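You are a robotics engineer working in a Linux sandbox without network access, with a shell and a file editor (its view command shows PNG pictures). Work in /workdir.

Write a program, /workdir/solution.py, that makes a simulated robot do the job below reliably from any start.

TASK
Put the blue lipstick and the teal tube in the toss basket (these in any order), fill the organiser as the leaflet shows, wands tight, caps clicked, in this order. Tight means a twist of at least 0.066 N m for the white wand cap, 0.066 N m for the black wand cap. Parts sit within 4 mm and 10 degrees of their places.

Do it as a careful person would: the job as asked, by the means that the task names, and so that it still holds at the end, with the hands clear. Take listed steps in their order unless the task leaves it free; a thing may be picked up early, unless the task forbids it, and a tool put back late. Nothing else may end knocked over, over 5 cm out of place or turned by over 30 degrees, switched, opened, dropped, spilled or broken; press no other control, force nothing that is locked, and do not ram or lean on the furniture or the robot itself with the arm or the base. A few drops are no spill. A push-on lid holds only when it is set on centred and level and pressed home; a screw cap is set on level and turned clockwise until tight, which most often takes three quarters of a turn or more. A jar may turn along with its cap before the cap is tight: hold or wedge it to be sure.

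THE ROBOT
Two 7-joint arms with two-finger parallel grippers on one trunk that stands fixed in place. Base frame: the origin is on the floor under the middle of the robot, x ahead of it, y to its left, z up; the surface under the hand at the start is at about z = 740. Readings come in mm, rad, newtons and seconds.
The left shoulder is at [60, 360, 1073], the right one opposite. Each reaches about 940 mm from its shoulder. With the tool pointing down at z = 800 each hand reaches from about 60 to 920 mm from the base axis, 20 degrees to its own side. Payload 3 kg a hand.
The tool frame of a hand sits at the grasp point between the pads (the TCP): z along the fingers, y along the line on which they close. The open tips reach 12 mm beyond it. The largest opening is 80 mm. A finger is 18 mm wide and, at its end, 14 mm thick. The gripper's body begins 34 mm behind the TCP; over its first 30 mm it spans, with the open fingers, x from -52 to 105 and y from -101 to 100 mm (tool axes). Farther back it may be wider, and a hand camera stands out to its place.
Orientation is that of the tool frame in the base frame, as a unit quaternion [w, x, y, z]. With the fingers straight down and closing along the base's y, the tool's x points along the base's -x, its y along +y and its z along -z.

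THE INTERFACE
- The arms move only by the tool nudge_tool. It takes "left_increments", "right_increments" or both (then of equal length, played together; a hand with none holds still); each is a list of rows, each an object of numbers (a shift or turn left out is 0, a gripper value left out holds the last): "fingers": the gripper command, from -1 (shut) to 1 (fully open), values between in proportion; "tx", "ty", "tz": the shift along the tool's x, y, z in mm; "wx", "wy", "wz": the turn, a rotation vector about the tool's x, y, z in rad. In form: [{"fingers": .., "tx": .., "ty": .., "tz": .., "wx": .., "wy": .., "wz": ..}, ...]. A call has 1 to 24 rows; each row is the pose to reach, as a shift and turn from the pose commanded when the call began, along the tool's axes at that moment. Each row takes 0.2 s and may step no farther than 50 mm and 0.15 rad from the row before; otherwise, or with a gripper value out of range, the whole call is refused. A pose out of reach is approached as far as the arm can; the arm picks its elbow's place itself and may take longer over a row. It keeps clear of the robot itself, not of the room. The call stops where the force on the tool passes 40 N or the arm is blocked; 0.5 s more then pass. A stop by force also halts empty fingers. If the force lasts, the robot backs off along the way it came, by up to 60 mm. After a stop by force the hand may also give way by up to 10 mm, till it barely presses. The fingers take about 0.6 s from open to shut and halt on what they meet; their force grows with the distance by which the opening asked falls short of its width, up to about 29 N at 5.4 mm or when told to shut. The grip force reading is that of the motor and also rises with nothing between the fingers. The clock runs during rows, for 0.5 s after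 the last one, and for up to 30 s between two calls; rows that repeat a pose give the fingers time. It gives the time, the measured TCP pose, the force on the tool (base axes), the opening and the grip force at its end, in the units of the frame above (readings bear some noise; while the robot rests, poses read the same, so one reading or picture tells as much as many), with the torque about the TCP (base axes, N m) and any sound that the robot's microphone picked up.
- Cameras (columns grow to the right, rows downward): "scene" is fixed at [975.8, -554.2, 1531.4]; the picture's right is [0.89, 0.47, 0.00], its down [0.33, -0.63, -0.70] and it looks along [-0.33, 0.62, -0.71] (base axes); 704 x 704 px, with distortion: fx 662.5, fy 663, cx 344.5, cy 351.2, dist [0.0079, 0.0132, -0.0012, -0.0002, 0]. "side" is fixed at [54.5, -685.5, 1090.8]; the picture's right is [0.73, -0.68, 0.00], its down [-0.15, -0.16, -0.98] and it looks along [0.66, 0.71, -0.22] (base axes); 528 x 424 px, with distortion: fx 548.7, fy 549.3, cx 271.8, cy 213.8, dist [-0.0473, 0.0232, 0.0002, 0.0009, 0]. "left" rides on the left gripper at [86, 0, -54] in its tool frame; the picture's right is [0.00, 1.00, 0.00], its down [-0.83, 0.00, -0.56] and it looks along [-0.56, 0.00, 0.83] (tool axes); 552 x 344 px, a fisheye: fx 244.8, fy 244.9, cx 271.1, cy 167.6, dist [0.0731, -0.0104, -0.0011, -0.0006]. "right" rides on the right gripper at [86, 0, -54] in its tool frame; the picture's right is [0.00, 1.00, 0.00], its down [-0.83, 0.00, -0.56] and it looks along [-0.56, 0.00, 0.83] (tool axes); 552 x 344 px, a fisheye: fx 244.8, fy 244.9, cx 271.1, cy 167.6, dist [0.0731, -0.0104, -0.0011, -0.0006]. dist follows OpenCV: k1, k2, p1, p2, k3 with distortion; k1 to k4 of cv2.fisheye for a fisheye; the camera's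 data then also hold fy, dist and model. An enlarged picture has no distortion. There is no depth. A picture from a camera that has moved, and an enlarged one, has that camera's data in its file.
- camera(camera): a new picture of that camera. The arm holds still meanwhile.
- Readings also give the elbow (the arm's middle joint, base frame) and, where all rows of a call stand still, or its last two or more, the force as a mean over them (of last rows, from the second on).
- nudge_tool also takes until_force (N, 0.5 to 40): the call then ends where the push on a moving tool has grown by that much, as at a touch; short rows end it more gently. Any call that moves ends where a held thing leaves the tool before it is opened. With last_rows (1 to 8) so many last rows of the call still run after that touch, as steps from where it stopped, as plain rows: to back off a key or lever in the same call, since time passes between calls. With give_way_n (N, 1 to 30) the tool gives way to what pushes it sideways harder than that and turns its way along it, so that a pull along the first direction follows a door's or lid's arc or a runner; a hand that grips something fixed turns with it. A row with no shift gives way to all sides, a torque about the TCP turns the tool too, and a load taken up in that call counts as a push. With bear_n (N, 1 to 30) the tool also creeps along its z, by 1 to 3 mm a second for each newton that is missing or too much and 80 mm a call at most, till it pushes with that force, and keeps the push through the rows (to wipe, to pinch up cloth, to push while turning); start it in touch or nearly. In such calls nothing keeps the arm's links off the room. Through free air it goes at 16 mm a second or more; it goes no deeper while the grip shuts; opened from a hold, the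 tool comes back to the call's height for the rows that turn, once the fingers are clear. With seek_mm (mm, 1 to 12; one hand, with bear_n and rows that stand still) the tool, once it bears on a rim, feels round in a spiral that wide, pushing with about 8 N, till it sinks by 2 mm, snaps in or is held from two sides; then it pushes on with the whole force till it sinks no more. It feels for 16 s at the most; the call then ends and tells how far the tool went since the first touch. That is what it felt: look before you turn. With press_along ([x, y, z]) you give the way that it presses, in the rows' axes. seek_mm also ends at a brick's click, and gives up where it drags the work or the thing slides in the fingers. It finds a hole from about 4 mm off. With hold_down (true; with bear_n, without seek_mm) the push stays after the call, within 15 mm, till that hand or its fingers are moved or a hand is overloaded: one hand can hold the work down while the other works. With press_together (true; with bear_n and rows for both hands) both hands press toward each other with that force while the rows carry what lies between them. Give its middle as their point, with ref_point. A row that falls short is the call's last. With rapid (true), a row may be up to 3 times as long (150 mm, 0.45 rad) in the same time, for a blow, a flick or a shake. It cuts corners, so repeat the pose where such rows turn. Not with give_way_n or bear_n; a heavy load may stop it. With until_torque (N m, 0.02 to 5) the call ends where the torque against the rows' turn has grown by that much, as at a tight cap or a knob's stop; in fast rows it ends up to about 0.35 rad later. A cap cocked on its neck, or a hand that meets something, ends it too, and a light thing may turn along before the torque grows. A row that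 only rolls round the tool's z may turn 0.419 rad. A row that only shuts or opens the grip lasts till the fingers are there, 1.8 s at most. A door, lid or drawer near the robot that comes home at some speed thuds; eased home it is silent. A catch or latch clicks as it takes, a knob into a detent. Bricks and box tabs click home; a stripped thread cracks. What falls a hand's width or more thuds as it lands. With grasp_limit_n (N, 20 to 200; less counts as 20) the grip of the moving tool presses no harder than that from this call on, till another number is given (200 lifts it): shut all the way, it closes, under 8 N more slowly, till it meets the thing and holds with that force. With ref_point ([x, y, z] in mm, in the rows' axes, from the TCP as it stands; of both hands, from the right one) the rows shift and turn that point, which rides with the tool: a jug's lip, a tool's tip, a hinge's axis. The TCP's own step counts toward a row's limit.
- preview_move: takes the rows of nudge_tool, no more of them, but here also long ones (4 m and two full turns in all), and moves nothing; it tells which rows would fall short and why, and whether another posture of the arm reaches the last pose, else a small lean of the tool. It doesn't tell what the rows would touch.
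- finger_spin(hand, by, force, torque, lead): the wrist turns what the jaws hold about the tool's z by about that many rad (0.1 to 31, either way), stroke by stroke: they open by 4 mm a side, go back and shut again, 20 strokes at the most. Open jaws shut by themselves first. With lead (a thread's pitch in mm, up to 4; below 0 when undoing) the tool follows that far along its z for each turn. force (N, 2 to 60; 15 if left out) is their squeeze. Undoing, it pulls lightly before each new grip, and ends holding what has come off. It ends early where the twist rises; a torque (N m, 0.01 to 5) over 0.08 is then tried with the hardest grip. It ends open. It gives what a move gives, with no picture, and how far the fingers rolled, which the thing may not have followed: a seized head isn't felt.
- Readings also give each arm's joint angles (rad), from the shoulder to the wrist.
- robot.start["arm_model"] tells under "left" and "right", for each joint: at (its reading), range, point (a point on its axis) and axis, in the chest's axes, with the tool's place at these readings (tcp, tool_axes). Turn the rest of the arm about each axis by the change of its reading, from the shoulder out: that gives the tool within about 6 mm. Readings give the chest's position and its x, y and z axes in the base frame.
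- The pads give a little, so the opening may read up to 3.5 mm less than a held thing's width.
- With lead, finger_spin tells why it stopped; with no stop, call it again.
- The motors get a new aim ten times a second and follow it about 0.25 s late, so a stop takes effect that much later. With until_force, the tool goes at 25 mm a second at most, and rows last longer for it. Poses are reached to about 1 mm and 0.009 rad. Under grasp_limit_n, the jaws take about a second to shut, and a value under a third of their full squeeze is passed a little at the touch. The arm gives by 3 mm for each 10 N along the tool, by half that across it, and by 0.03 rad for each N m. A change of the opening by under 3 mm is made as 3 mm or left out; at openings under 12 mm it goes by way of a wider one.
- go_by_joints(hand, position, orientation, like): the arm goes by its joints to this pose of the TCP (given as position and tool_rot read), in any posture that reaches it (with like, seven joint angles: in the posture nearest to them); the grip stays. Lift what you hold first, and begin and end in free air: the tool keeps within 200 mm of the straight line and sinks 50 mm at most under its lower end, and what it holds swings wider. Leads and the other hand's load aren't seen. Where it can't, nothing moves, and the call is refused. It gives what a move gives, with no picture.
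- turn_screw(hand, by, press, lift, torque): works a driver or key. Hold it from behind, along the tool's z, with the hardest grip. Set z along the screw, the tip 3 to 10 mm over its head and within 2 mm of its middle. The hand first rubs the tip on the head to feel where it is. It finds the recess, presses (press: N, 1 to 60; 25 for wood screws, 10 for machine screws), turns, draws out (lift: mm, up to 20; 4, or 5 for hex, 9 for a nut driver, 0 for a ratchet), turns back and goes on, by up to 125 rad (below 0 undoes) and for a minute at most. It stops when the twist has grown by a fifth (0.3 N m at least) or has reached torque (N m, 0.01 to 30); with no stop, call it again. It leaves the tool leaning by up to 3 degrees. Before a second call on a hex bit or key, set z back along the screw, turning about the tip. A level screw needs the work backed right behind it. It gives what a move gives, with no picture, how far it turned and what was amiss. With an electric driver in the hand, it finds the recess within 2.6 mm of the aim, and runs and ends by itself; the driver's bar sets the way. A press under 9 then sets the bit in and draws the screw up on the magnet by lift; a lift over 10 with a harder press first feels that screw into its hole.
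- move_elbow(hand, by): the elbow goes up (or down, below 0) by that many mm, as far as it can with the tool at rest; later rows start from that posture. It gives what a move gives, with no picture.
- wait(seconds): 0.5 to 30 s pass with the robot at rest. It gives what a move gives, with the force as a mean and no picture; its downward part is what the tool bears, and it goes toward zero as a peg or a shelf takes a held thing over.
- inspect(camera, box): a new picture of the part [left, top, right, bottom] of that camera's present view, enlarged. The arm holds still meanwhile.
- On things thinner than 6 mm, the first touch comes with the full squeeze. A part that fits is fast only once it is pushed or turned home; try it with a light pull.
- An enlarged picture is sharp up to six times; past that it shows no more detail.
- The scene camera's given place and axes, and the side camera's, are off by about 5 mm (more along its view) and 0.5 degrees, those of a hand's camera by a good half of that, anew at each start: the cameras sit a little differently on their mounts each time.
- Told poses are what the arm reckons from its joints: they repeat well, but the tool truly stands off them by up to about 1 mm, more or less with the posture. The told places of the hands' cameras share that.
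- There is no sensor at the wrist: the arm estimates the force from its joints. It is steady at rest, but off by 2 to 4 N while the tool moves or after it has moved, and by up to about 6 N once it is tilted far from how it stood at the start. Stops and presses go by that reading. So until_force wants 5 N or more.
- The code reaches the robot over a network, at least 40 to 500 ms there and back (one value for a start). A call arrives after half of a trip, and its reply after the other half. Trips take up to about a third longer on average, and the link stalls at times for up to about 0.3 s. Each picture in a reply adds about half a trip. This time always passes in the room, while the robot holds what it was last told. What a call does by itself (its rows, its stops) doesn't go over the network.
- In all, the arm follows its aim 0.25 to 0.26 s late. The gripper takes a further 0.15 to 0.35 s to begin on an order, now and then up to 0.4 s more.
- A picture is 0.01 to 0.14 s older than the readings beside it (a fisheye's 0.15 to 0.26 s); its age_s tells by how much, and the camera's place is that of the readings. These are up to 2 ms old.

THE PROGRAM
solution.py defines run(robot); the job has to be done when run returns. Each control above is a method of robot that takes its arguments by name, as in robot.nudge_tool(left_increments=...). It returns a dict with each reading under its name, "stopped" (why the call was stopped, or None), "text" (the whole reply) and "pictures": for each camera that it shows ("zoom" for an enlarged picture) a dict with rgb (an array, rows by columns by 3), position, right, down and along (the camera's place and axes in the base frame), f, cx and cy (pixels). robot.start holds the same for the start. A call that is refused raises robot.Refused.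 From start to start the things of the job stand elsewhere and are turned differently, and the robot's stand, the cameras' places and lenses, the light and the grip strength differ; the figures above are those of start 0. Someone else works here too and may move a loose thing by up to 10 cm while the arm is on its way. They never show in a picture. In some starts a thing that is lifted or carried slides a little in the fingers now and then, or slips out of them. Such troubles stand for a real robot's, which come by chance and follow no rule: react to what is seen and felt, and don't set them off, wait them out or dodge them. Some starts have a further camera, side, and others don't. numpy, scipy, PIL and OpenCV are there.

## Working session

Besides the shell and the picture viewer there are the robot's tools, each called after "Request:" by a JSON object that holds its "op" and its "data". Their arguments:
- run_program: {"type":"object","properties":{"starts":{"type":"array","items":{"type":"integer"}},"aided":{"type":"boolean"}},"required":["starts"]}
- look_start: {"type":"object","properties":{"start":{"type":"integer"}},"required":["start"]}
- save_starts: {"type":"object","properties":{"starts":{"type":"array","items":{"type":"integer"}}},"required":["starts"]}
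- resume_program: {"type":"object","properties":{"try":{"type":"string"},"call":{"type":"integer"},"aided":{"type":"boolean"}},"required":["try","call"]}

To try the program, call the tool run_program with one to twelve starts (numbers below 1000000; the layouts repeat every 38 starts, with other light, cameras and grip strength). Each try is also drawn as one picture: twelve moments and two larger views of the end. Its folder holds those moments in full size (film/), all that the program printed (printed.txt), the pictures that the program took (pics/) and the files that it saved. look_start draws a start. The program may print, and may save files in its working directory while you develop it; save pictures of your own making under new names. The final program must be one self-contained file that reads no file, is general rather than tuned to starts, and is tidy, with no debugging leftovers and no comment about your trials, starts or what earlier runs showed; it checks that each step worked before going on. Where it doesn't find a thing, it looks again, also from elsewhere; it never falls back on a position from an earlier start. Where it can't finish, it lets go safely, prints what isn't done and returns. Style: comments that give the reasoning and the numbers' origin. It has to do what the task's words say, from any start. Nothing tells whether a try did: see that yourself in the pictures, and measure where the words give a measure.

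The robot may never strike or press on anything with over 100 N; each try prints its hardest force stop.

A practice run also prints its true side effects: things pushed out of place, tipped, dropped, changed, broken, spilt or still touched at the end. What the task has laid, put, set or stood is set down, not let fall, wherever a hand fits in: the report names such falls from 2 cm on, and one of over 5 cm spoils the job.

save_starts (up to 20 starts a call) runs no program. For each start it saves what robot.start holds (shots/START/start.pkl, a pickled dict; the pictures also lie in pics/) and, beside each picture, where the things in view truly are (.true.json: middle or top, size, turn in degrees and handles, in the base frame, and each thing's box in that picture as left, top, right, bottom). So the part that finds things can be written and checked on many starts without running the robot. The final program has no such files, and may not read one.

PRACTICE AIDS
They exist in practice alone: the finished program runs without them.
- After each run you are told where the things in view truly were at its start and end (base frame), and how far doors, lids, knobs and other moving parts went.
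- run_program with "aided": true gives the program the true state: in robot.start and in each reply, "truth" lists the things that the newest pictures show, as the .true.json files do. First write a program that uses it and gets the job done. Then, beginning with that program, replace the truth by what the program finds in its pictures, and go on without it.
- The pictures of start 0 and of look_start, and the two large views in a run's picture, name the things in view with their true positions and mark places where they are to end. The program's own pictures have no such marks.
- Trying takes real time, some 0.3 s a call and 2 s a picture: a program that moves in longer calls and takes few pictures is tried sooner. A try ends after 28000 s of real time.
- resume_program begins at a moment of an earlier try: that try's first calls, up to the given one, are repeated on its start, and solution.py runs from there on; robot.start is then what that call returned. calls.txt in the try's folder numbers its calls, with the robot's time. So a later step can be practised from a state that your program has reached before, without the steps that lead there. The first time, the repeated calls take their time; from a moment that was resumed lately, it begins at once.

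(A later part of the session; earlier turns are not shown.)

```bash
cd /workdir && cat src/c_find.py src/c_gone.py
```

```text
# ----------------------------------------------------------------------------- finding by colour
AREA = (330, 1030, -520, 700)  # the table as far as the hands reach: x from, to, y from, to
# The leaflet is an A3 sheet leaning back at 60 degrees. Its reddish drawings of the organiser
# cover these rectangles: across from, to (rightward from its middle), up from, to.
DRAWINGS = ((-192, -110, 36, 68), (-90, 43, 30, 84), (58, 196, 34, 108), (-194, -105, 178, 212),
            (-88, -6, 176, 208), (14, 96, 176, 208), (114, 196, 176, 208))
LEAFLET_UP = np.array([0.5, 0, 0.866])


def likeness(views, name, feet, axis=Z):
    """For each of the feet, how much the pictures look as if that thing were there with its z
    along `axis`, 0 to 1: its colour bands must be where they belong, and stop at its outline."""
    kind = KINDS[name]
    bands = kind.bands(kind.marks)
    first, last = bands[0], bands[-1]
    total, weight = np.zeros(len(feet)), np.zeros(len(feet))
    for view in views:
        sight = view.eye - (feet + 30 * axis)
        facing = unit(sight - np.outer(sight @ axis, axis))
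        aside = np.cross(axis, facing)
        match, shown = 0, np.ones(len(feet), bool)
        for height, half, colour in bands:
            pixels = view.project(feet + height * axis + half[0] * facing)
            match += np.log(0.04 + view.read(view.colour(colour), pixels))
            shown &= view.read(view.usable, pixels) > 0.99
        match = np.exp(match / len(bands)) - 0.04
        beyond = [(first[2], (first[0] + 10) * axis + side * 15 * aside) for side in (-1, 1)]
        beyond += [(first[2], -8 * axis + 13 * facing), (last[2], (kind.parts[-1].z1 + 8) * axis - 13 * facing)]
        for colour, offset in beyond:
            if colour not in PALE:
                match *= 1 - 0.6 * view.sample(view.colour(colour), feet + offset)
        # A view counts for more when it is near and shows the thing from the side.
        worth = shown * (unit(sight) * facing).sum(1) * (300 / np.linalg.norm(sight, axis=1)) ** 2
        total += worth * match
        weight += worth
    return total / (weight + 0.2)


def looks_like(views, body):
    return likeness(views, body.name, body.foot[None], body.axes[:, 2])[0]


def blend(views, image_of, points, doubt=0.03):
    """The mean over the views that show each point, the near ones counting for more."""
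    total = weight = 0
    for view in views:
        pixels = view.project(points)
        worth = view.read(view.usable, pixels) * (300 / np.linalg.norm(points - view.eye, axis=-1)) ** 3
        total, weight = total + worth * view.read(image_of(view), pixels), weight + worth
    return total / (weight + doubt)


def nearest(views, point, count=4):
    """The views that show the point from closest."""
    return sorted(views, key=lambda view: (not view.shows(point), np.linalg.norm(view.eye - point)))[:count]


def top_pattern(name, u, v):
    """Where a big thing's top has its colour, and the regions where it must not."""
    half = KINDS[name].parts[0].head
    out = np.maximum(abs(u) - half[0], abs(v) - half[1])
    around = (out > 5) & (out < 14)
    if name == 'organiser':
        cell = np.min([np.maximum(abs(u - x), abs(v - y)) for x, y in CELLS.values()], 0)
        return (out < -1) & (cell > 15), [cell < 11, around]
    return (out < -1) & (out > -12), [around]


def find_big(views, name, count):
    """The `count` best places for the organiser, the basket or the stand, as (score, body),
    by matching its top in the plane at its height."""
    grid = table_grid(np.arange(AREA[0] - 100, AREA[1] + 100, 3.0), np.arange(AREA[2] - 100, AREA[3] + 100, 3.0),
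                      KINDS[name].parts[0].z1)
    image = blend(views, lambda view: view.colour(KINDS[name].parts[0].colour), grid).astype(np.float32)
    offsets = table_grid(*[np.arange(-120, 121, 3.0)] * 2) * (1, 1, 0)
    yaws, scores = np.arange(0, 180, 5), []
    for yaw in yaws:
        inside, outsides = top_pattern(name, *(offsets @ turn(Z, yaw)).transpose(2, 0, 1)[:2])
        pattern = inside / inside.sum() - sum(o / o.sum() for o in outsides) / len(outsides)
        scores.append(cv2.filter2D(image, -1, pattern.astype(np.float32), borderType=cv2.BORDER_CONSTANT))
    best, found = np.max(scores, 0), []
    for _ in range(count):
        at = np.unravel_index(best.argmax(), best.shape)
        yaw = yaws[np.argmax([score[at] for score in scores])]
        found.append((best[at], Body(name, (*grid[at][:2], TABLE), turn(Z, yaw))))
        best[np.linalg.norm(grid - grid[at], axis=-1) < 50] = -1
    return found


def fit_big(views, name, known, contents):
    """The organiser or the basket: the best by its edges of the likely places and the known one.
    The organiser's ends look alike, so it is taken to have turned by less than a quarter."""
    guesses = [body for _, body in find_big(views, name, 3)]
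    if known:
        guesses = [known] + [resting(name, body.foot, known.yaw + wrap(body.yaw - known.yaw, 180)) for body in guesses]
    fits = [fit_resting(nearest(views, body.foot), body, contents, 9) for body in guesses]
    return max(fits, key=lambda fit: fit.quality)


def facing_front(views, organiser):
    """The cells look the same from both sides; the gold word KEEP marks the front."""
    flipped = organiser.moved(rotation=turn(Z, 180), pivot=organiser.point((0, 3, 0)))
    word = np.array([(x, y, 30) for x in range(-18, 19) for y in range(-46, -37)], float)
    return max((organiser, flipped), key=lambda body: blend(views, View.gold, body.point(word)).mean())


def find_leaflet(views):
    """The leaflet as (middle of its foot, axes), by sweeping its plane through the pictures."""
    across, up = np.arange(-AREA[3], -AREA[2], 6.0), np.arange(8, 225, 8.0)
    u, v = np.meshgrid(np.arange(-222, 223, 6.0), up, indexing='ij')
    pattern = sum((u > a) & (u < b) & (v > c) & (v < d) for a, b, c, d in DRAWINGS).astype(np.float32)
    reddish = {view: np.clip(view.red / 0.12, 0, 1) for view in views}

    def match(x, yaw):
        axes = turn(Z, yaw)
        points = (x, 0, TABLE) - across[:, None, None] * axes[:, 1] + up[:, None] * (axes @ LEAFLET_UP)
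        image = blend(views, reddish.get, points).astype(np.float32)
        scores = cv2.matchTemplate(image, pattern, cv2.TM_CCOEFF_NORMED)[:, 0]
        return scores.max(), x, yaw, (x, 0, TABLE) - (across[scores.argmax()] + 222) * axes[:, 1]

    _, x, _, _ = max(match(x, 0) for x in range(700, 1080, 10))
    _, _, yaw, foot = max(match(x + dx, yaw) for dx in range(-15, 16, 3) for yaw in range(-4, 5))
    return foot, turn(Z, yaw)


def leaflet_points(foot, axes):
    """Its face and the sides of its easel, set proud by the sweep's error of 4 mm and 2 degrees."""
    face = [u * Y + v * LEAFLET_UP for u in range(-216, 217, 12) for v in range(0, 301, 12)]
    sides = [(0.5 * v, u, h) for u in (-216, 216) for v in range(0, 301, 30) for h in np.arange(0, 0.866 * v, 20)]
    points = np.array(face + sides)
    return foot + (points - (4 + 0.03 * abs(points[:, 1:2])) * X) @ axes.T


def under_leaflet(leaflet, points, margin):
    local = (points - leaflet[0]) @ leaflet[1]
    return (local[..., 0] > -margin) & (abs(local[..., 1]) < 216 + margin)


def bare_share(views, points):
    """In what share of the views one sees bare table top through each point."""
    def bare(view):
        if 'bare' not in view.maps:
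            view.maps['bare'] = cv2.erode((view.colour('table') > 0.25).astype(np.float32), np.ones((3, 3)))
        return view.maps['bare']
    return blend(views, bare, points)


def covered(views, grid, leaflet):
    """Where on the grid something hides the table: beyond its front edge, and not the leaflet."""
    bare = bare_share(views, grid + 8 * Z) > 0.55
    return ~bare & (np.cumsum(bare, 0) > 3) & ~under_leaflet(leaflet, grid, 5), bare


def find_clutter(views, known, leaflet):
    """What else stands about, as points on its hull, and the spots where the table is clear.
    Where the table is hidden something stands, no higher than where the pictures see past it."""
    grid = table_grid(np.arange(AREA[0], AREA[1] + 30, 10.0), np.arange(AREA[2], AREA[3] + 100, 10.0))
    taken, bare = covered(views, grid, leaflet)
    taken &= ~under_leaflet(leaflet, grid, 25)
    for body in known:
        taken &= body.distance(grid + 15 * Z) > 25
    taken = cv2.morphologyEx(taken.astype(np.uint8), cv2.MORPH_OPEN, np.ones((2, 2))) > 0
    levels = np.arange(15, 280, 15.0)
    solid = np.zeros(taken.shape + levels.shape, bool)
    solid[taken] = np.cumsum(bare_share(views, grid[taken][:, None] + levels[:, None] * Z) > 0.4, 1) == 0
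    core = np.all([np.roll(solid, s, axis) for axis, s in ((0, 1), (0, -1), (1, 1), (1, -1), (2, -1))], 0)
    clear = cv2.erode((bare & ~under_leaflet(leaflet, grid, 0)).astype(np.uint8), np.ones((9, 9)), borderValue=0) > 0
    return (grid[:, :, None] + levels[:, None] * Z)[solid & ~core], grid[clear]


def open_places(views, known, leaflet):
    """Where on the table a small thing could be: not bare, and not taken by a known thing."""
    feet = table_grid(np.arange(*AREA[:2], 3.0), np.arange(*AREA[2:], 3.0))
    feet = feet[covered(views, feet, leaflet)[0]]
    for body in known:
        feet = feet[body.distance(feet + 12 * Z) > 8]
    return feet


def find_standing(views, names, feet):
    """Gives each name its best place, as {name: (score, body)}. The surest goes first, and no
    two share a place."""
    scores, found = {name: likeness(views, name, feet) for name in names}, {}
    while scores and len(feet):
        name = max(scores, key=lambda n: scores[n].max())
        score = scores.pop(name)
        apart = np.linalg.norm(feet - feet[score.argmax()], axis=1)
        peak = np.maximum(score - 0.7 * score.max(), 0) * (apart < 12) + 1e-9 * (apart == 0)
        found[name] = score.max(), Body(name, peak @ feet / peak.sum())
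        for other in scores.values():
            other *= apart > 18
    return found


def find_lying(views, name, places):
    """The likeliest ways, as (score, body), in which the thing lies across one of the places."""
    found, middle = [], np.mean(KINDS[name].marks)
    for yaw in range(0, 360, 10):
        axis = turn(Z, yaw) @ X
        feet = places + GIRTH * Z - middle * axis
        score = likeness(views, name, feet, axis)
        found.append((score.max(), resting(name, feet[score.argmax()], yaw, lying=True)))
    return sorted(found, key=lambda f: -f[0])


def area_in_basket(view, name, basket):
    """How many square mm of the basket's floor show the thing's colour."""
    floor = basket.point([(x, y, 12) for x in range(-56, 57, 2) for y in range(-33, 34, 2)])
    return 4 * (view.sample(view.colour(telling_part(name).colour) * view.usable, floor) > 0.3).sum()


def fit_stand(views, stand, others, reach):
    """Fits the stand by its own edges; the quality also counts the two wands in their holes."""
    wands = [wand_in(stand, name) for name in WANDS]
    fit = fit_resting(views, stand, others + wands, reach)
    caps = [fit_resting(views, wand_in(fit.body, name), [fit.body] + wands, 3) for name in WANDS]
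    return fit._replace(quality=math.prod(f.quality for f in caps + [fit]) ** (1 / 3))


def find_stand(views, near, known):
    """The fit of the wand stand. A black cap over wood marks one end, and the wood tells
    which way it runs from there. Other things have these colours too, so places close to the
    point `near` are tried first, and the edges decide."""
    def wood(points):
        return blend(views, lambda view: view.colour('wood'), points)

    feet = table_grid(np.arange(*AREA[:2], 3.0), np.arange(*AREA[2:], 3.0)).reshape(-1, 3)
    score = likeness(views, 'black wand cap', feet + 12 * Z) * wood(feet + 25 * Z)
    score /= 1 + (np.linalg.norm(feet - near, axis=1) / 300) ** 2
    inside = [(x, y, z) for x in (-33, -11, 11, 33) for y in (-12, 12) for z in (15, 45)]
    found = [fit_stand(nearest(views, known.foot), known, [], 4)] if known else []
    for _ in range(3):
        end = feet[score.argmax()]
        score *= np.linalg.norm(feet - end, axis=1) > 50
        stands = [Body('stand', end + (x, y, 0) - turn(Z, yaw) @ (22.5 * X), turn(Z, yaw))
                  for yaw in range(0, 360, 6) for x in (-6, 0, 6) for y in (-6, 0, 6)]
        stand = stands[wood(np.array([s.point(inside) for s in stands])).mean(1).argmax()]
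        found.append(fit_stand(nearest(views, end), stand, [], 9))
    return max(found, key=lambda f: f.quality)


def wand_in(stand, name):
    return Body(name, stand.point(WAND_HOLES[name]), stand.axes)


def calibrate(views, organiser):
    """The mount of one camera from its pictures of the organiser, taken at different yaws: only
    the true mount lets all of them agree on where the organiser is. Returns (mount, organiser)."""
    matches = []
    for view in views:
        loose = Freedom(np.eye(3), organiser.point((0, 0, 30)), (20, 20, 10, 1, 1, 10))
        starts = [fit_edges([view], organiser.moved(lift * Z), [], loose, 16, (-4, 0, 4)) for lift in (-6, 0, 6)]
        fit = refine_edges([view], max(starts, key=lambda f: f.quality).body, [], loose)
        if fit.quality < 0.3:
            raise Trouble('the organiser is not clear in a calibration picture')
        matches += fit.matches

    def placed(x):
        return organiser.moved((x[6], x[7], 0), turn(Z, x[8]))

    def misses(x):
        result = [x[:3] / 6, x[3:6] / 10]  # the mounts are off by some mm and some mrad
        for view, points, pixels, normals, weights in matches:
            view.remount(x[:6])
            result.append(((view.project(placed(x).point(points)) - pixels) * normals).sum(1) * weights / 0.3)
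        return np.concatenate(result)

    solution = least_squares(misses, np.zeros(9), loss='soft_l1')
    if np.percentile(abs(solution.fun[6:]), 80) > 1.5:
        raise Trouble('the calibration pictures disagree about the organiser')
    return solution.x[:6], placed(solution.x)


# ----------------------------------------------------------------------------- finding what has fallen
FLOORS = TABLE, TABLE + CELL_FLOOR, TABLE + 30  # the table, a cell, the organiser's top


def telling_part(name):
    """The longest part that has a colour; of the white wand that is its tip."""
    return max((part for part in KINDS[name].parts if part.colour not in PALE), key=lambda part: part.z1 - part.z0)


def hulls(bodies, sheet):
    """What may be masked in a search: all that is known but those that a thing can lie in or on."""
    return [body.skin for body in bodies if body.name not in ('organiser', 'basket')] + [sheet]


def colour_spots(views, earlier, name, near):
    """Points in space at which the views agree on the thing's colour, and the earlier ones did
    not, the best first. `near` is where it was lost."""
    grid = np.stack([table_grid(np.arange(*AREA[:2], 4.0), np.arange(*AREA[2:], 4.0), h) for h in range(10, 71, 10)])

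    def image(view):
        return cv2.dilate(view.colour(telling_part(name).colour), np.ones((3, 3)))

    score = blend(views, image, grid, doubt=1) - 0.8 * blend(earlier, image, grid, doubt=1)
    score /= 1 + (np.linalg.norm((grid - near)[..., :2], axis=-1) / 300) ** 2
    while score.max() > 0.05:
        spot = grid[np.unravel_index(score.argmax(), score.shape)]
        yield spot, score.max()
        score[np.linalg.norm((grid - spot)[..., :2], axis=-1) < 40] = 0


def agreement(views, name, feet, axes, margin):
    """For many poses at once: does the thing's colour show `margin` inside its outline and not
    that far outside, and is there a step between the two? What is hidden counts neither way."""
    kind = KINDS[name]
    low, high = kind.parts[0].z0, kind.parts[-1].z1
    bands = kind.bands(np.linspace(low + 3, high - 3, 8))
    total = 0
    for view in views:
        sight = unit(view.eye - feet - high / 2 * axes)
        slant = (sight * axes).sum(1, keepdims=True)
        facing, along = unit(sight - slant * axes), unit(axes - slant * sight)
        aside = np.cross(axes, facing)
        marks = [(feet + h * axes + side * half.mean() * aside, side * aside, half.mean(), colour)
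                 for h, half, colour in bands for side in (-1, 1)]
        for (h, half, colour), side in zip(kind.bands((low, high)), (-1, 1)):
            marks += [(feet + h * axes - side * np.sign(slant) * half.min() * facing, side * along, 9, colour)] * 2
        for points, outward, radius, colour in marks:
            inner, outer = view.project(points - min(margin, radius) * outward), view.project(points + margin * outward)
            a, b = view.read(view.smooth(), inner), view.read(view.smooth(), outer)
            step = np.linalg.norm(a - b, axis=1) / ((a + b).mean(1) / 2 + 0.3)
            match = view.read(view.colour(colour), inner)
            if colour not in PALE:
                match = 2 * match - view.read(view.colour(colour), outer)
            total += view.read(view.usable, inner) * view.read(view.usable, outer) * (
                (0.3 if colour in PALE else 0.5) * match + step / (step + 0.2) - 0.45)
    return total / (len(views) * len(marks))


def posed(name, foot, axis, roll=0):
    lean = math.degrees(math.acos(np.clip(axis[2], -1, 1)))
    return Body(name, foot, turn(Z, bearing(axis)) @ turn(Y, lean) @ turn(Z, roll))


def search_pose(views, name, spot):
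    """Poses for a thing that has its colour at the spot, the best first. Poses are drawn at random,
    most of them level or upright; then ever closer round the best, in several separate groups."""
    part, random, length = telling_part(name), np.random.default_rng(0), KINDS[name].parts[-1].z1
    cube = spot + np.array(list(itertools.product(range(-16, 17, 2), repeat=3)))
    weight = blend(views, lambda view: view.colour(part.colour), cube, doubt=3) ** 3 + 1e-9
    groups, count = 8, 1500
    axes = random.normal(size=(groups, count, 3))
    axes[:4, :, 2], axes[4] = 0, 9 * Z
    axes = unit(axes)
    feet = random.choice(cube, (groups, count), p=weight / weight.sum()) - random.uniform(part.z0, part.z1, (groups, count, 1)) * axes
    for margin in (4, 3, 2.5, 2, 1.5, 1.5):
        score = agreement(views, name, feet.reshape(-1, 3), axes.reshape(-1, 3), margin).reshape(groups, -1)
        score -= np.minimum(feet, feet + length * axes)[..., 2] < TABLE - 3
        best = np.arange(groups)[:, None], np.argsort(-score)[:, :20]
        found = [(feet[best][i, 0], axes[best][i, 0]) for i in np.argsort(-score.max(1))]
        feet, heads = (np.repeat(ends[best], 20, 1) for ends in (feet, feet + length * axes))
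        feet, heads = (ends + random.normal(0, margin / 2, ends.shape) for ends in (feet, heads))
        axes = unit(heads - feet)
        feet = (feet + heads - length * axes) / 2
    return found


def settled(body):
    """The thing as it would be if it stood, or lay, squarely on the nearest floor."""
    if body.lean < 25:
        floor = min(FLOORS, key=lambda z: abs(z - body.foot[2]))
        return resting(body.name, (*body.middle[:2], floor), bearing(body.axes[:, 0]))
    floor = min(FLOORS[::2], key=lambda z: abs(z + GIRTH - body.middle[2]))
    level = resting(body.name, (0, 0, floor), bearing(body.axes[:, 2]), lying=True)
    return level.moved((body.middle - level.middle) * (1, 1, 0))


def flipped(body):
    return body.moved(rotation=turn(body.axes[:, 1], 180), pivot=body.middle)


def headward(views, body):
    """Above zero if a cap or the sealed lipstick, whose outlines are the same either way round,
    has its ends the right way. A cap's bore is darker than its colour by 1.1 or more, its top by
    0.55 at most. The lipstick's seam and print make the half at its foot the rougher one."""
    total, ring = 0.0, np.c_[section((1, 1), 1, 32), np.zeros(32)]
    for view in views:
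        sight = unit(body.local(view.eye) - body.height / 2 * Z)
        if body.name in CAPS:
            end = body.point(np.multiply.outer((2, 4, 6), ring) + body.height * (sight[2] > 0) * Z)
            light = view.sample(view.light, end)[view.shows(end)] - COLOURS[body.kind.parts[0].colour][0]
            if len(light) > 30 and abs(sight[2]) > 0.2:
                total += sight[2] * np.clip(np.median(light) + 0.85, -0.5, 0.5)
        else:
            side = body.point(9.9 * ring[ring @ unit(sight * (1, 1, 0)) > 0.5, None] + np.outer(np.arange(12, 64.1, 0.5), Z))
            light, shown = view.sample(view.light, side), view.shows(side)
            rough = np.minimum(abs(light[:, :-4] + light[:, 4:] - 2 * light[:, 2:-2]), 0.3) * (shown & shown[:, ::-1])[:, 2:-2]
            total += 10 * (rough - rough[:, ::-1])[:, :rough.shape[1] // 2 - 8].mean()
    return total


def fit_anyhow(views, name, spot, guesses, others, sheet):
    """The best fit of a thing that has its colour at the spot, however it stands, lies or leans.
    Resting squarely is likelier than leaning, so those poses and the guesses get a head start."""
    clear = [view.without(hulls(others, sheet)) for view in views]
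    others = [body for body in others if body.name != 'basket']  # it is hollow
    period, leaning = KINDS[name].period, []
    for foot, axis in search_pose(clear, name, spot)[:4]:
        bodies = [posed(name, foot, axis, roll) for roll in range(0, period or 1, 30)]
        free = [Freedom(body.axes, body.middle, (5, 5, 5, 8, 8, 15 if period else 0.001)) for body in bodies]
        leaning.append(max((refine_edges(views, body, others, freedom, (2, 1.4, 1, 0.7, 0.5))
                            for body, freedom in zip(bodies, free)), key=lambda fit: fit.quality))
    square = [fit_resting(views, body, others, 3, 180 * (body.lean < 1) + 4) for body in guesses + [settled(fit.body) for fit in leaning]]
    fits = square + leaning
    scores = agreement(clear, name, np.array([fit.body.foot for fit in fits]), np.array([fit.body.axes[:, 2] for fit in fits]), 1.5)
    best = fits[np.argmax([fit.quality + score / 2 + 0.1 * (i < len(square)) for i, (fit, score) in enumerate(zip(fits, scores))])]
    if len(best.body.kind.parts) == 1:
        best = best._replace(matches=headward(clear, best.body))
        if best.matches < -0.3 * best.body.axes[2, 2]:
            best = best._replace(body=flipped(best.body))
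    return best
```

```bash
cd /workdir && cat src/d_arm.py src/e_plan.py
```

```text
# ----------------------------------------------------------------------------- the arms
# The fingers point down. `yaw` turns the hand about the vertical (at 0 the camera is on the
# robot's side and the fingers close along y); it is not wrapped, as the wrist can't turn
# endlessly. `tilt` leans the fingers away from the camera's side, about the line they close on.
class Pose(namedtuple('Pose', 'position yaw tilt')):
    def axes(self):
        return turn(Z, self.yaw) @ np.diag([-1.0, 1, -1]) @ turn(Y, -self.tilt)

    def shifted(self, shift):
        return Pose(self.position + shift, self.yaw, self.tilt)

    def at_height(self, z):
        return self.shifted((z - self.position[2]) * Z)

    def apart(self, other):
        """In mm, with a degree counted as one."""
        return np.linalg.norm(other.position - self.position) + math.hypot(other.yaw - self.yaw, other.tilt - self.tilt)

    def towards(self, other, step=45, angle=7.5):
        """Poses on the way to the other; the steps keep under a row's 50 mm and 0.15 rad."""
        count = max(1, math.ceil(max(np.linalg.norm(other.position - self.position) / step,
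                                     math.hypot(other.yaw - self.yaw, other.tilt - self.tilt) / angle)))
        return [Pose(*(a + (b - a) * i / count for a, b in zip(self, other))) for i in range(1, count + 1)]


def holding(held, foot, yaw, lying=False):
    """The pose at this yaw that has the held thing (a body in tool axes) upright, or lying, at `foot`."""
    up = held.axes[:, 2]
    pose = Pose(foot, yaw, wrap(math.degrees(math.atan2(-up[0], -up[2])) - 90 * lying, 180))
    return pose.shifted(-pose.axes @ held.foot)


def in_hand(name, grip, tilt, ahead=0.0):
    """A thing in tool axes, held at the height `grip` so that it is upright at that tilt. The pads
    reach past the TCP, so a tilted hand can also take a thing whose axis is a little `ahead`."""
    axes = Pose(None, 0, tilt).axes.T
    return Body(name, axes @ (ahead * X - grip * Z), axes)


class Arm:
    """One arm with its hand and its camera."""
    STRETCH = 716  # shoulder to wrist: 719 by the arm's model, less a margin from the straight elbow

    def __init__(self, robot, hand):
        self.robot, self.hand, self.side = robot, hand, 1 if hand == 'left' else -1
        start = robot.start
        self.shoulder = start['chest position'] + np.array(start['arm_model'][hand]['point'][0]) @ start['chest axes']
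        self.home = Pose(np.array([330, 500 * self.side, 1030.0]), 0, 0)  # out of the other's way
        self.pose, self.clicked = Pose(None, 0.0, 0.0), False
        self.held = None  # the thing in the fingers, as a body in tool axes
        self.snags = []   # the poses at which it was blocked
        self.read(start)
        self.first_joints = self.joints
        self.mount, self.white = np.zeros(6), np.full(3, 150)
        self.lens = self.view(start['pictures'][hand])

    def read(self, reply):
        w, *xyz = reply[f'{self.hand}_tool_rot']
        self.axes = Rotation.from_quat([*xyz, w]).as_matrix()
        self.gap = reply[f'{self.hand}_finger_gap']
        yaw = self.pose.yaw + wrap(bearing(self.axes[:, 1]) - 90 - self.pose.yaw)
        tilt = math.degrees(math.atan2(-self.axes[2, 0], -self.axes[2, 2]))
        self.pose = Pose(np.array(reply[f'{self.hand}_position'], float), yaw, tilt)
        self.joints = [float(angle) for angle in reply[f'{self.hand}_joint angles']]
        self.force = reply[f'{self.hand}_ft_force'][2]  # its vertical part
        self.clicked |= 'snap' in reply['text']
        if self.held and (self.gap < 2 or 'left the tool' in (reply['stopped'] or '')):
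            name, self.held = self.held.name, None
            raise Trouble(f'the {name} slipped out of the fingers')
        return reply

    def winding(self):
        """Near the shoulder the arm's three lengthwise joints wind up; each ends at 2.86 rad."""
        return max(map(abs, self.joints[:5:2]))

    def unwind(self):
        """From high up, where the hand is free to swing, it goes home into a posture like its first."""
        *xyz, w = Rotation.from_matrix(self.home.axes).as_quat().tolist()
        reply = self.robot.go_by_joints(hand=self.hand, position=self.home.position.tolist(),
                                        orientation=[w, *xyz], like=self.first_joints)
        self.pose = self.home
        self.read(reply)

    def stretch(self, pose):
        """The wrist is 207 behind the TCP and 88 off the tool's axis, towards the shoulder."""
        line = pose.position - self.shoulder
        along = line @ pose.axes[:, 2]
        return math.hypot(along - 207, math.sqrt(max(line @ line - along ** 2, 0)) - 88)

    def wrist(self, pose):
        """The wrist's place, as an upright pose whose x points to the shoulder."""
        line, axis = self.shoulder - pose.position, pose.axes[:, 2]
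        return Pose(pose.position - 207 * axis + 88 * unit(line - (line @ axis) * axis), bearing(-line), 0)

    def twist(self, pose):
        """How far the last joint is from the middle of its range, which is 164 degrees either
        way. That middle lies 45 degrees inward of the way the arm points."""
        return pose.yaw - bearing(pose.position - self.shoulder) + 45 * self.side

    def leeway(self, pose):
        """How much farther it could go: outwards, and across towards the other hand at its home."""
        return min(self.STRETCH - self.stretch(pose), 270 + self.side * pose.position[1])

    def reaches(self, pose):
        return abs(self.twist(pose)) < 158 and self.stretch(pose) > 260 and self.leeway(pose) > 0

    def send(self, shifts, turns, **options):
        """Shifts (base axes) and turns (tool axes) are counted from the measured pose, so each
        move also takes out what the one before it missed."""
        rows = [dict(zip(('tx', 'ty', 'tz', 'wx', 'wy', 'wz'), map(float, (*shift @ self.axes, *rotation))))
                for shift, rotation in zip(shifts, turns)]
        return self.read(self.robot.nudge_tool(**{f'{self.hand}_increments': rows}, **options))

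    def relative(self, start, poses, **options):
        """Moves as from `start` through the poses. Counted from a pose that it was sent to, the
        arm doesn't press ever harder against a thing that keeps it from getting there."""
        return self.send([p.position - start.position for p in poses],
                         [Rotation.from_matrix(start.axes.T @ p.axes).as_rotvec() for p in poses], **options)

    def follow(self, poses, **options):
        """Goes through the poses, in calls of at most 24 rows and less than half a turn."""
        while True:
            poses = self.pose.towards(poses[0]) + poses[1:]
            rows = list(itertools.takewhile(lambda p: abs(p.yaw - self.pose.yaw) < 165, poses[:24]))
            reply = self.send([p.position - self.pose.position for p in rows],
                              [Rotation.from_matrix(self.axes.T @ p.axes).as_rotvec() for p in rows], **options)
            if reply['stopped']:
                raise Blocked(f"a move was stopped: {reply['stopped']}")
            if self.pose.apart(rows[-1]) > 6:
                self.settle()
                if self.pose.apart(rows[-1]) > 6:
                    raise Blocked(f'the {self.hand} arm fell short of a pose')
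            poses = poses[len(rows):]
            if not poses:
                return

    def go(self, pose, step=45, angle=7.5, **options):
        self.follow(self.pose.towards(pose, step, angle), **options)

    def slide(self, shift, step, **options):
        """A straight move that leaves the orientation alone."""
        count = min(24, int(np.linalg.norm(shift) / step) + 1)
        return self.send([shift * (i + 1) / count for i in range(count)], np.zeros((count, 3)), **options)

    def rise_to(self, z):
        if self.slide(max(z - self.pose.position[2], 1) * Z, 10)['stopped']:
            raise Trouble(f'the {self.hand} hand is held back')

    def set_gap(self, gap, **options):
        rows = [{'fingers': min(gap, 80) / 40 - 1}, {}, {}]
        return self.read(self.robot.nudge_tool(**{f'{self.hand}_increments': rows}, **options))

    def settle(self):
        """A picture is older than the pose told with it, so the arm must have come to rest."""
        for _ in range(8):
            before = self.pose.position
            reply = self.read(self.robot.wait(seconds=0.5))
            if np.linalg.norm(self.pose.position - before) < 0.25:
                break
        return reply

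    def view(self, picture):
        return View(picture, (self.pose.position, self.axes, self.gap), self.white, self.mount)

    def look(self):
        self.settle()
        return self.view(self.robot.camera(camera=self.hand)['pictures'][self.hand])

    def zoom(self, points, margin=12):
        """An enlarged picture of the points; a box under a sixth of the picture adds no detail."""
        self.settle()
        self.lens.remount(self.mount)
        pixels = self.lens.project(self.lens.tool[0] + (points - self.pose.position) @ self.axes @ self.lens.tool[1].T)
        size = np.array(self.lens.rgb.shape[1::-1])
        pixels = np.clip(pixels, 0, size)
        half = int(np.clip(np.ptp(pixels, axis=0).max() / 2 + margin, size[0] / 12, size[1] / 2 - 1))
        u, v = np.clip((pixels.min(0) + pixels.max(0)) / 2, half, size - half).astype(int).tolist()
        box = [u - half, v - half, u + half, v + half]
        return self.view(self.robot.inspect(camera=self.hand, box=box)['pictures']['zoom'])

    def load(self):
        """The held thing in the base frame."""
        return Body(self.held.name, self.pose.position + self.axes @ self.held.foot, self.axes @ self.held.axes)

    def grasp(self, body):
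        """Notes a thing that the jaws have shut on, and tells whether they are on its flats. They
        centre it, and in that case have turned it square. The pads give by up to 2.5 mm."""
        up, foot = body.axes[:, 2] @ self.axes, (body.foot - self.pose.position) @ self.axes
        grip, square = -foot @ up, abs(self.gap - body.kind.width) < 2.5
        axes = Pose(None, 0, math.degrees(math.atan2(-up[0], -up[2]))).axes.T if square else self.axes.T @ body.axes
        self.held = Body(body.name, (foot + grip * up) * (1, 0, 1) - grip * axes[:, 2], axes)
        return square

    def hold(self, body):
        self.held = Body(body.name, (body.foot - self.pose.position) @ self.axes, self.axes.T @ body.axes)


# ----------------------------------------------------------------------------- planning
# Where a thing is to go: the name of what takes it (None for the table), the place of its
# foot, its yaw (None if any will do), the height of its foot as it enters, and whether it lies.
Goal = namedtuple('Goal', 'base foot yaw entry lying', defaults=[False])
Plan = namedtuple('Plan', 'cost arm pose')
NO_PLAN = Plan(math.inf, None, None)
TILTS = (0, 5, 10, -10, 15, 20, -20, 25, -25, 30, -30, 35, -35, 40, -40, 47, -47)
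HARD = 8                      # a plan that costs more than this is worth clearing the way for
EYE = np.array([86, 0, -54])  # the hand camera in tool axes
FOREARM = np.array([[(-70, -120, -200), (150, 120, 70)]])  # a box round the wrist and the forearm's end
RELEASE = 5                   # the fingers open this much wider than the thing to let it go
REGRIP = 8                    # and this much to come down on a wand between its neighbours
SEAT = 15.7                   # a wand's tip over its bottle's foot, when set on but not screwed
PULL = 46                     # the organiser may be moved by up to 50 mm
SCREW_GRIP = 84               # high on the cap, so that only the fingers' slim ends pass its neighbours


def cheapest(plans):
    return min((NO_PLAN, *plans), key=lambda plan: plan.cost)


def opening(body, pose):
    """The gap that clears by 5 mm a side what of the thing passes between the fingers."""
    local = (body.skin - pose.position) @ turn(Z, pose.yaw)
    return 2 * abs(local[abs(local[:, 0]) < 16, 1]).max() + 10


def depths(pose, boxes):
    """The height of the lowest corner of each box (tool axes), counted from the TCP."""
    return np.minimum(boxes[:, 0] * pose.axes[2], boxes[:, 1] * pose.axes[2]).sum(1)


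def clearances(pose, boxes, points):
    """The distance of each box from the points and from the table."""
    low = depths(pose, boxes) + pose.position[2]
    local = pose.axes.T @ (points[points[:, 2] > low.min() - 30] - pose.position).T
    lows, highs = np.ascontiguousarray(boxes.transpose(1, 2, 0))[..., None]  # x, y, z first, which is faster
    local = local.compress(((local > lows.min(1) - 30) & (local < highs.max(1) + 30)).all(0), 1)[:, None]
    out = np.maximum(lows - local, local - highs)
    distance = np.sqrt((np.maximum(out, 0) ** 2).sum(0)) + np.minimum(out.max(0), 0)
    return np.minimum(distance.min(1, initial=30), low - TABLE)


class Room:
    """What is known of the table, and the choice of poses and ways on it."""

    def __init__(self, arms):
        self.arms = arms
        self.things = {}  # name: body, for all that is not in a hand
        self.bases = {}   # name: the name of what it stands in or on
        self.holes = {}   # wand: the goal that puts it back in the stand
        self.leaflet = None
        self.sheet = self.clutter = self.clear = np.zeros((0, 3))

    def update(self, body):
        """Notes a thing's new place; what stands in or on it goes along."""
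        old, self.things[body.name] = self.things.get(body.name), body
        if self.bases.get(body.name) == 'stand':
            self.holes[body.name] = Goal('stand', body.foot, body.yaw, TABLE + self.things['stand'].height)
        for name in self.contents(body.name):
            self.update(wand_in(body, name) if body.name == 'stand' else
                        self.things[name].moved(body.foot - old.foot, turn(Z, body.yaw - old.yaw), old.foot))

    def renew(self, fit):
        """Takes a survey's word for a big thing only if it is new or has moved: close looks are truer."""
        old = self.things.get(fit.body.name)
        if not old or np.linalg.norm(old.skin - fit.body.skin, axis=1).max() > 6:
            self.update(fit.body)

    def contents(self, name):
        return [part for part, base in self.bases.items() if base == name]

    def forget(self, name):
        self.things.pop(name, None)
        self.bases.pop(name, None)

    def without(self, *names):
        """A copy to plan in."""
        room = copy.copy(self)
        room.things = {body.name: body for body in self.others(*names)}
        return room

    def loose(self):
        """The names of the things that are on the bare table."""
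        return [name for name in ORDER if name in self.things and name not in self.bases]

    def others(self, *names):
        return [body for body in self.things.values() if body.name not in names]

    def obstacles(self, *names):
        return np.vstack([self.sheet] + [body.skin for body in self.others(*names)])
< truncated lines 292-313 >
        if fingers < 0.5 or rest < 2.5 or clearances(arm.wrist(pose), FOREARM, points)[0] < 0:
            return math.inf
        sight = pose.position + pose.axes @ EYE + 35 * Z - watched
        along = np.clip((points - watched) @ sight / (sight @ sight), 0.1, 1)
        blocked = np.linalg.norm(points - watched - along[:, None] * sight, axis=1).min(initial=6) < 6
        clutter = clearances(pose, boxes, self.clutter).min()  # its hull is too big, so it only counts against
        return (2 * math.exp(-fingers / 3) + 3 * math.exp(-rest / 6) + 2 * math.exp(-max(clutter, -10) / 10)
                + 1.8 * math.exp(-arm.leeway(pose) / 20) + blocked
                + abs(pose.tilt) / 100 + (arm.twist(pose) / 180) ** 4
                + 5 * sum(pose.apart(snag) < 70 for snag in arm.snags))

    def nearby(self, point, *names):
        points = self.obstacles(*names)
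        return points[np.linalg.norm((points - point)[:, :2], axis=1) < 380]

    def best_pick(self, arm, body, held, limit):
        """A thing with flats is best taken on them, and a lying one straight across, but may be
        taken up to `limit` degrees askew. The tube is round enough to be taken from any side."""
        points, plans = self.nearby(body.foot, body.name), []
        grip = -held.foot @ held.axes[:, 2] * Z
        for t in np.arange(-360, 361, 4.5 if limit > 40 else 9):
            pose = holding(held, body.foot, body.yaw + t, body.lying)
            if body.lying:
                skew = abs(wrap(bearing(pose.axes @ held.axes[:, 2]) - body.yaw))
                pose = pose.shifted(body.point(grip) - pose.position - pose.axes @ held.point(grip))
            else:
                skew = {0: 0, 90: abs(wrap(t, 90)), 180: min(abs(wrap(t - 90, 180)), 25)}[body.kind.period]
            if skew <= limit:
                cost = self.cost(arm, pose, opening(body, pose), points, body.point(0.6 * body.height * Z))
                plans.append(Plan(cost + min(1.5 * (skew / 15) ** 2, 1 + skew / 30), arm, pose))
        return cheapest(plans)

    def best_place(self, arm, held, goal):
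        points, watched = self.nearby(goal.foot, held.name), np.r_[goal.foot[:2], goal.entry + 12]
        if goal.yaw is None:  # the steps include those square to the rows, between which the hand just fits
            yaws = self.things['organiser'].yaw % 10 + np.arange(-270, 270, 10)
        else:
            yaws = goal.yaw + np.arange(-360, 361, 90)
        poses = [holding(held, goal.foot, yaw, goal.lying) for yaw in yaws]
        if goal.lying:
            poses = [pose for pose in poses if abs(wrap(bearing(pose.axes @ held.axes[:, 2]) - goal.yaw)) < 45]
        return cheapest(Plan(self.cost(arm, pose, held.kind.width + RELEASE, points, watched), arm, pose) for pose in poses)

    @staticmethod
    def ways_to_hold(body, goal):
        """As (cost, the thing in tool axes). A lying thing is righted by swinging the hand from one
        side of the vertical to the other; `ahead` keeps the fingertips off the table then."""
        if goal.lying:
            for share, side, tilt in itertools.product((0.5, 0.25, 0.75), (1, -1), range(-40, 41, 10)):
                part = max(body.kind.parts, key=lambda part: (part.z1 - part.z0) * part.foot[0])
                ahead = 4.5 + abs(tilt) / 10
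                yield abs(share - 0.5), in_hand(body.name, part.z0 + share * (part.z1 - part.z0), 90 * side + tilt, ahead * side)
            return
        for rank, grip in enumerate(body.kind.grips):
            if body.lying:
                yield from ((0.3 * rank ** 2, in_hand(body.name, grip, tilt, 8)) for tilt in (43, 40, 50))
            else:
                for ahead, tilt in itertools.product((0, 7), TILTS):
                    if tilt >= -20 or goal.base in (None, 'basket'):  # else it hides its own foot and the hole
                        yield 0.3 * rank ** 2 + ahead / 7, in_hand(body.name, grip, tilt, ahead * tilt / 45)
        if body.name in WANDS.values() and not body.lying and not goal.base:
            for tilt in range(0, 41, 2):  # by the neck, with the pads' lowest corner just over the shoulder
                yield 2.5, in_hand(body.name, 58.7 + 12 * math.cos(math.radians(tilt)) + 9 * math.sin(math.radians(tilt)), tilt)

    def best_grip(self, body, goal):
        """The pick that costs least together with the placing it leads to."""
        best = NO_PLAN
        for (cost, held), arm in itertools.product(sorted(self.ways_to_hold(body, goal), key=lambda w: w[0]), self.arms):
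            if cost < best.cost:
                cost += self.best_place(arm, held, goal).cost
            if cost < best.cost:
                pick = self.best_pick(arm, body, held, 46 if goal.lying else 1 if body.lying else 25 if goal.base else 45)
                best = cheapest([best, pick._replace(cost=pick.cost + cost)])
        return best

    def route(self, name):
        """The next leg for a thing, as (goal, grip) with the cost of all legs. It goes by way of a
        resting place where one grip doesn't suit both ends, or one arm doesn't reach both. A thing
        that lies where it can't be righted is first laid elsewhere, with its head towards the robot."""
        body, goal = self.things[name], self.goal(name, BASES[name])
        legs = [(goal, self.best_grip(body, goal))]
        if legs[0][1].cost > 3 and self.bases.get(name) != 'stand':
            rest = self.resting_place(name)
            first = self.best_grip(body, rest)
            second = self.best_grip(resting(name, rest.foot, rest.yaw or 0), goal)
            legs.append((rest, first._replace(cost=first.cost + second.cost + 1)))
        if body.lying and min(plan.cost for _, plan in legs) > 7:
            turned, first = self.aside(name)
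            legs.append((turned, first._replace(cost=first.cost + 5)))
        return min(legs, key=lambda leg: leg[1].cost)

    def aside(self, name):
        """The leg that takes a thing to a free spot as it is, standing or lying."""
        body, spot = self.things[name], self.free_spot(name)
        goal = spot._replace(foot=spot.foot + (20, 0, GIRTH), yaw=180, lying=True) if body.lying else spot
        return goal, self.best_grip(body, goal)

    def best_stroke(self, cap, last):
        """Where to begin a clockwise sweep about a wand's axis, and its angle: half a turn if the
        hand is clear and in reach all the way, else a quarter. 10 degrees are kept to turn back.
        The jaws are open only at its ends, where they should not face a neighbour, since those
        stand a mm off. The arm that came `last` is preferred."""
        points, best = self.nearby(cap.foot, cap.name, WANDS[cap.name]), (NO_PLAN, 0)
        for sweep, tilt, arm, yaw in itertools.product((180, 90), (0, 10, 20, 30, 40), self.arms,
                                                       cap.yaw + np.arange(-360, 361, 90)):
            held, cost = in_hand(cap.name, SCREW_GRIP, tilt), 0
            extra = 180 / sweep + (arm is not last) / 2 + abs(wrap(yaw - self.things['organiser'].yaw, 180)) / 90
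            for t in range(-10, sweep + 1, 10):
                if cost < best[0].cost:
                    pose = holding(held, cap.foot, yaw - t)
                    gap = cap.kind.width + {0: REGRIP, sweep: RELEASE}.get(t, 0)
                    cost = max(cost, self.cost(arm, pose, gap, points, pose.position + 50 * Z) + extra)
            if cost < best[0].cost:
                best = Plan(cost, arm, holding(held, cap.foot, yaw)), sweep
        return best

    def best_hook(self):
        """How to drag the empty organiser towards the robot, as (plan, gap, shift). A finger dips
        8 mm into each of two cells, near the line of the pull so that it doesn't turn. A finger of
        18 mm fits a cell of 21 at up to 10 degrees of tilt."""
        organiser, best = self.things['organiser'], (NO_PLAN, 0, None)
        points = self.nearby(organiser.foot, 'organiser')
        cells = [organiser.point((*cell, organiser.height - 4)) for cell in CELLS.values()]
        pairs = [(a, b) for a, b in itertools.combinations(cells, 2) if np.linalg.norm(b - a) < 50]
        for aside in (0, -30, 30):
            way = turn(Z, aside) @ -X
            if (organiser.moved(PULL * way).distance(points) < np.minimum(organiser.distance(points), 8)).any():
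                continue
            for (a, b), arm, tilt, t in itertools.product(pairs, self.arms, (0, 5, 10), range(-270, 271, 180)):
                pose = Pose((a + b) / 2, bearing(b - a) + t, tilt)
                pose, gap = pose.shifted(-8 * pose.axes[:, 2]), np.linalg.norm(b - a) - 14
                cost = abs(aside) / 15 + tilt / 10 + abs(np.cross(way, pose.position - organiser.foot)[2]) / 30
                if cost < best[0].cost:
                    cost += max(self.cost(arm, pose.shifted(s * PULL * way), gap, points, pose.position) for s in (0, 0.5, 1))
                if cost < best[0].cost:
                    best = Plan(cost, arm, pose), gap, PULL * way
        return best

    def rehearsal(self):
        """For each step: the name, the goal, and the room as it will be when its turn comes."""
        room = self.without()
        for name in ORDER:
            goal = room.goal(name, BASES[name])
            yield name, goal, room
            room.things[name] = resting(name, goal.foot, goal.yaw or 0)

    def organiser_is_awkward(self):
        """Whether, where it stands, some step would leave the hands little room or reach."""
        for name, goal, room in self.without(*LOOSE).rehearsal():
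            placed = resting(name, goal.foot, goal.yaw or 0)
            costs = (cost + room.best_place(arm, held, goal).cost for cost, held in self.ways_to_hold(placed, goal) for arm in self.arms)
            if name not in TOSS and all(cost > 3 for cost in costs):
                return True
            if name in WANDS and room.best_stroke(placed, None)[0].cost > 5:
                return True
        return False

    def hemmed_in(self):
        """The things that will be much harder to take once the steps before them are done. Where
        it is hard, other loose things would be cleared away, now as well as later."""
        names = []
        for name, goal, room in self.rehearsal():
            if name in self.loose() and (later := room.route(name)[1].cost) > 4:
                spare = [other for other in self.loose() if other != name and later > HARD]
                if spare:
                    later = room.without(*set(spare) & set(ORDER[ORDER.index(name):])).route(name)[1].cost
                spot, now = self.without(*spare).aside(name)
                if now.cost + room.best_grip(resting(name, spot.foot, 0), goal).cost + 2 < later:
                    names.append(name)
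        return names

    def blockers(self, name, cost_of):
        """The fewest loose things without which a move on `name` is no longer hard, from the front.
        `cost_of` gives that move's cost in a room."""
        if cost_of(self) < HARD:
            return []
        names = [other for other in self.loose() if other != name]
        bearable = max(HARD, cost_of(self.without(*names)) + 2)
        for other in sorted(names, key=lambda n: -np.linalg.norm(self.things[n].foot - self.things[name].foot)):
            if cost_of(self.without(*set(names) - {other})) <= bearable:
                names.remove(other)
        return sorted(names, key=lambda n: self.things[n].foot[0])

    def lookouts(self, body):
        """Poses, above everything, from which a hand camera sees the thing from close: the best
        first, and each from another side."""
        watched, points = body.middle, self.nearby(body.foot, body.name)
        arms = sorted(self.arms, key=lambda arm: np.linalg.norm(arm.shoulder - body.foot))
        poses = [Pose(watched, yaw, tilt) for yaw in range(-180, 181, 30) for tilt in (0, 20, 35)]
        poses = [pose.shifted(pose.axes[:, 2] * (TABLE + 150 - watched[2]) / pose.axes[2, 2]) for pose in poses]
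        plans = [Plan(self.cost(arm, pose, 40, points, watched) + arms.index(arm), arm, pose) for arm in arms for pose in poses]
        while (best := cheapest(plans)).arm:
            yield best
            plans = [plan for plan in plans if abs(wrap(plan.pose.yaw - best.pose.yaw)) > 50]

    def free_spot(self, name):
        """A goal on the open table, within easy reach of both arms."""
        points = np.vstack([self.obstacles(name)[::4], self.clutter])
        spots = self.clear[::3]
        room = cKDTree(points[:, :2]).query(spots[:, :2])[0]
        reach = np.max([np.linalg.norm((spots - arm.shoulder)[:, :2], axis=1) for arm in self.arms], 0)
        if not len(spots) or room.max() < 45:
            raise Trouble('there is no free spot on the table')
        return Goal(None, spots[np.argmax(np.minimum(room, 120) - 0.3 * reach)], None, TABLE)

    def resting_place(self, name):
        return self.holes[name] if name in WANDS else self.free_spot(name)

    def way(self, arm, goal):
        """Poses up, across and down: as low as passes all that is known by 20 mm and any small thing
        that has been moved unseen, and drawn back towards the shoulder if there is no room to turn
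        the hand where it is."""
        boxes, start = hand_boxes(arm.gap), arm.pose
        if arm.held:
            boxes = np.vstack([boxes, [[arm.held.skin.min(0), arm.held.skin.max(0)]]])
        if start.at_height(0).apart(goal.at_height(0)) < 10:  # a mere correction
            over = goal.at_height(max(start.position[2], goal.position[2]))
            return start.towards(over) + over.towards(goal)
        points, best = self.obstacles(), (-math.inf, None)
        level = TABLE + 105 - min(depths(pose, boxes).min() for pose in (start, goal))
        for back, rise in sorted(itertools.product((0, 60, 140), range(0, 225, 25)), key=sum):
            ends = [pose.at_height(max(pose.position[2], level + rise)) for pose in (start, goal)]
            drawn = [pose.shifted(back * unit((arm.shoulder - pose.position) * (1, 1, 0))) for pose in ends]
            corners = [ends[0], *drawn, ends[1]] if back else ends
            across = [pose for a, b in zip(corners, corners[1:]) for pose in a.towards(b, 20, 10)]
            room = min(20, 3 * (arm.STRETCH + 10 - max(map(arm.stretch, across))))
            for pose in across:
                if room > best[0]:
                    room = min(room, clearances(pose, boxes, points).min(),
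                               max(8, clearances(pose, boxes, self.clutter).min()))
            if room > best[0]:
                best = room, [start, *corners, goal]
            if room >= 20:
                break
        if best[0] < 3:
            raise Trouble('there is no clear way for the hand')
        # The arm cuts corners, so each is held for one more row.
        return [pose for a, b in zip(best[1], best[1][1:]) for pose in a.towards(b) + [b]]
```

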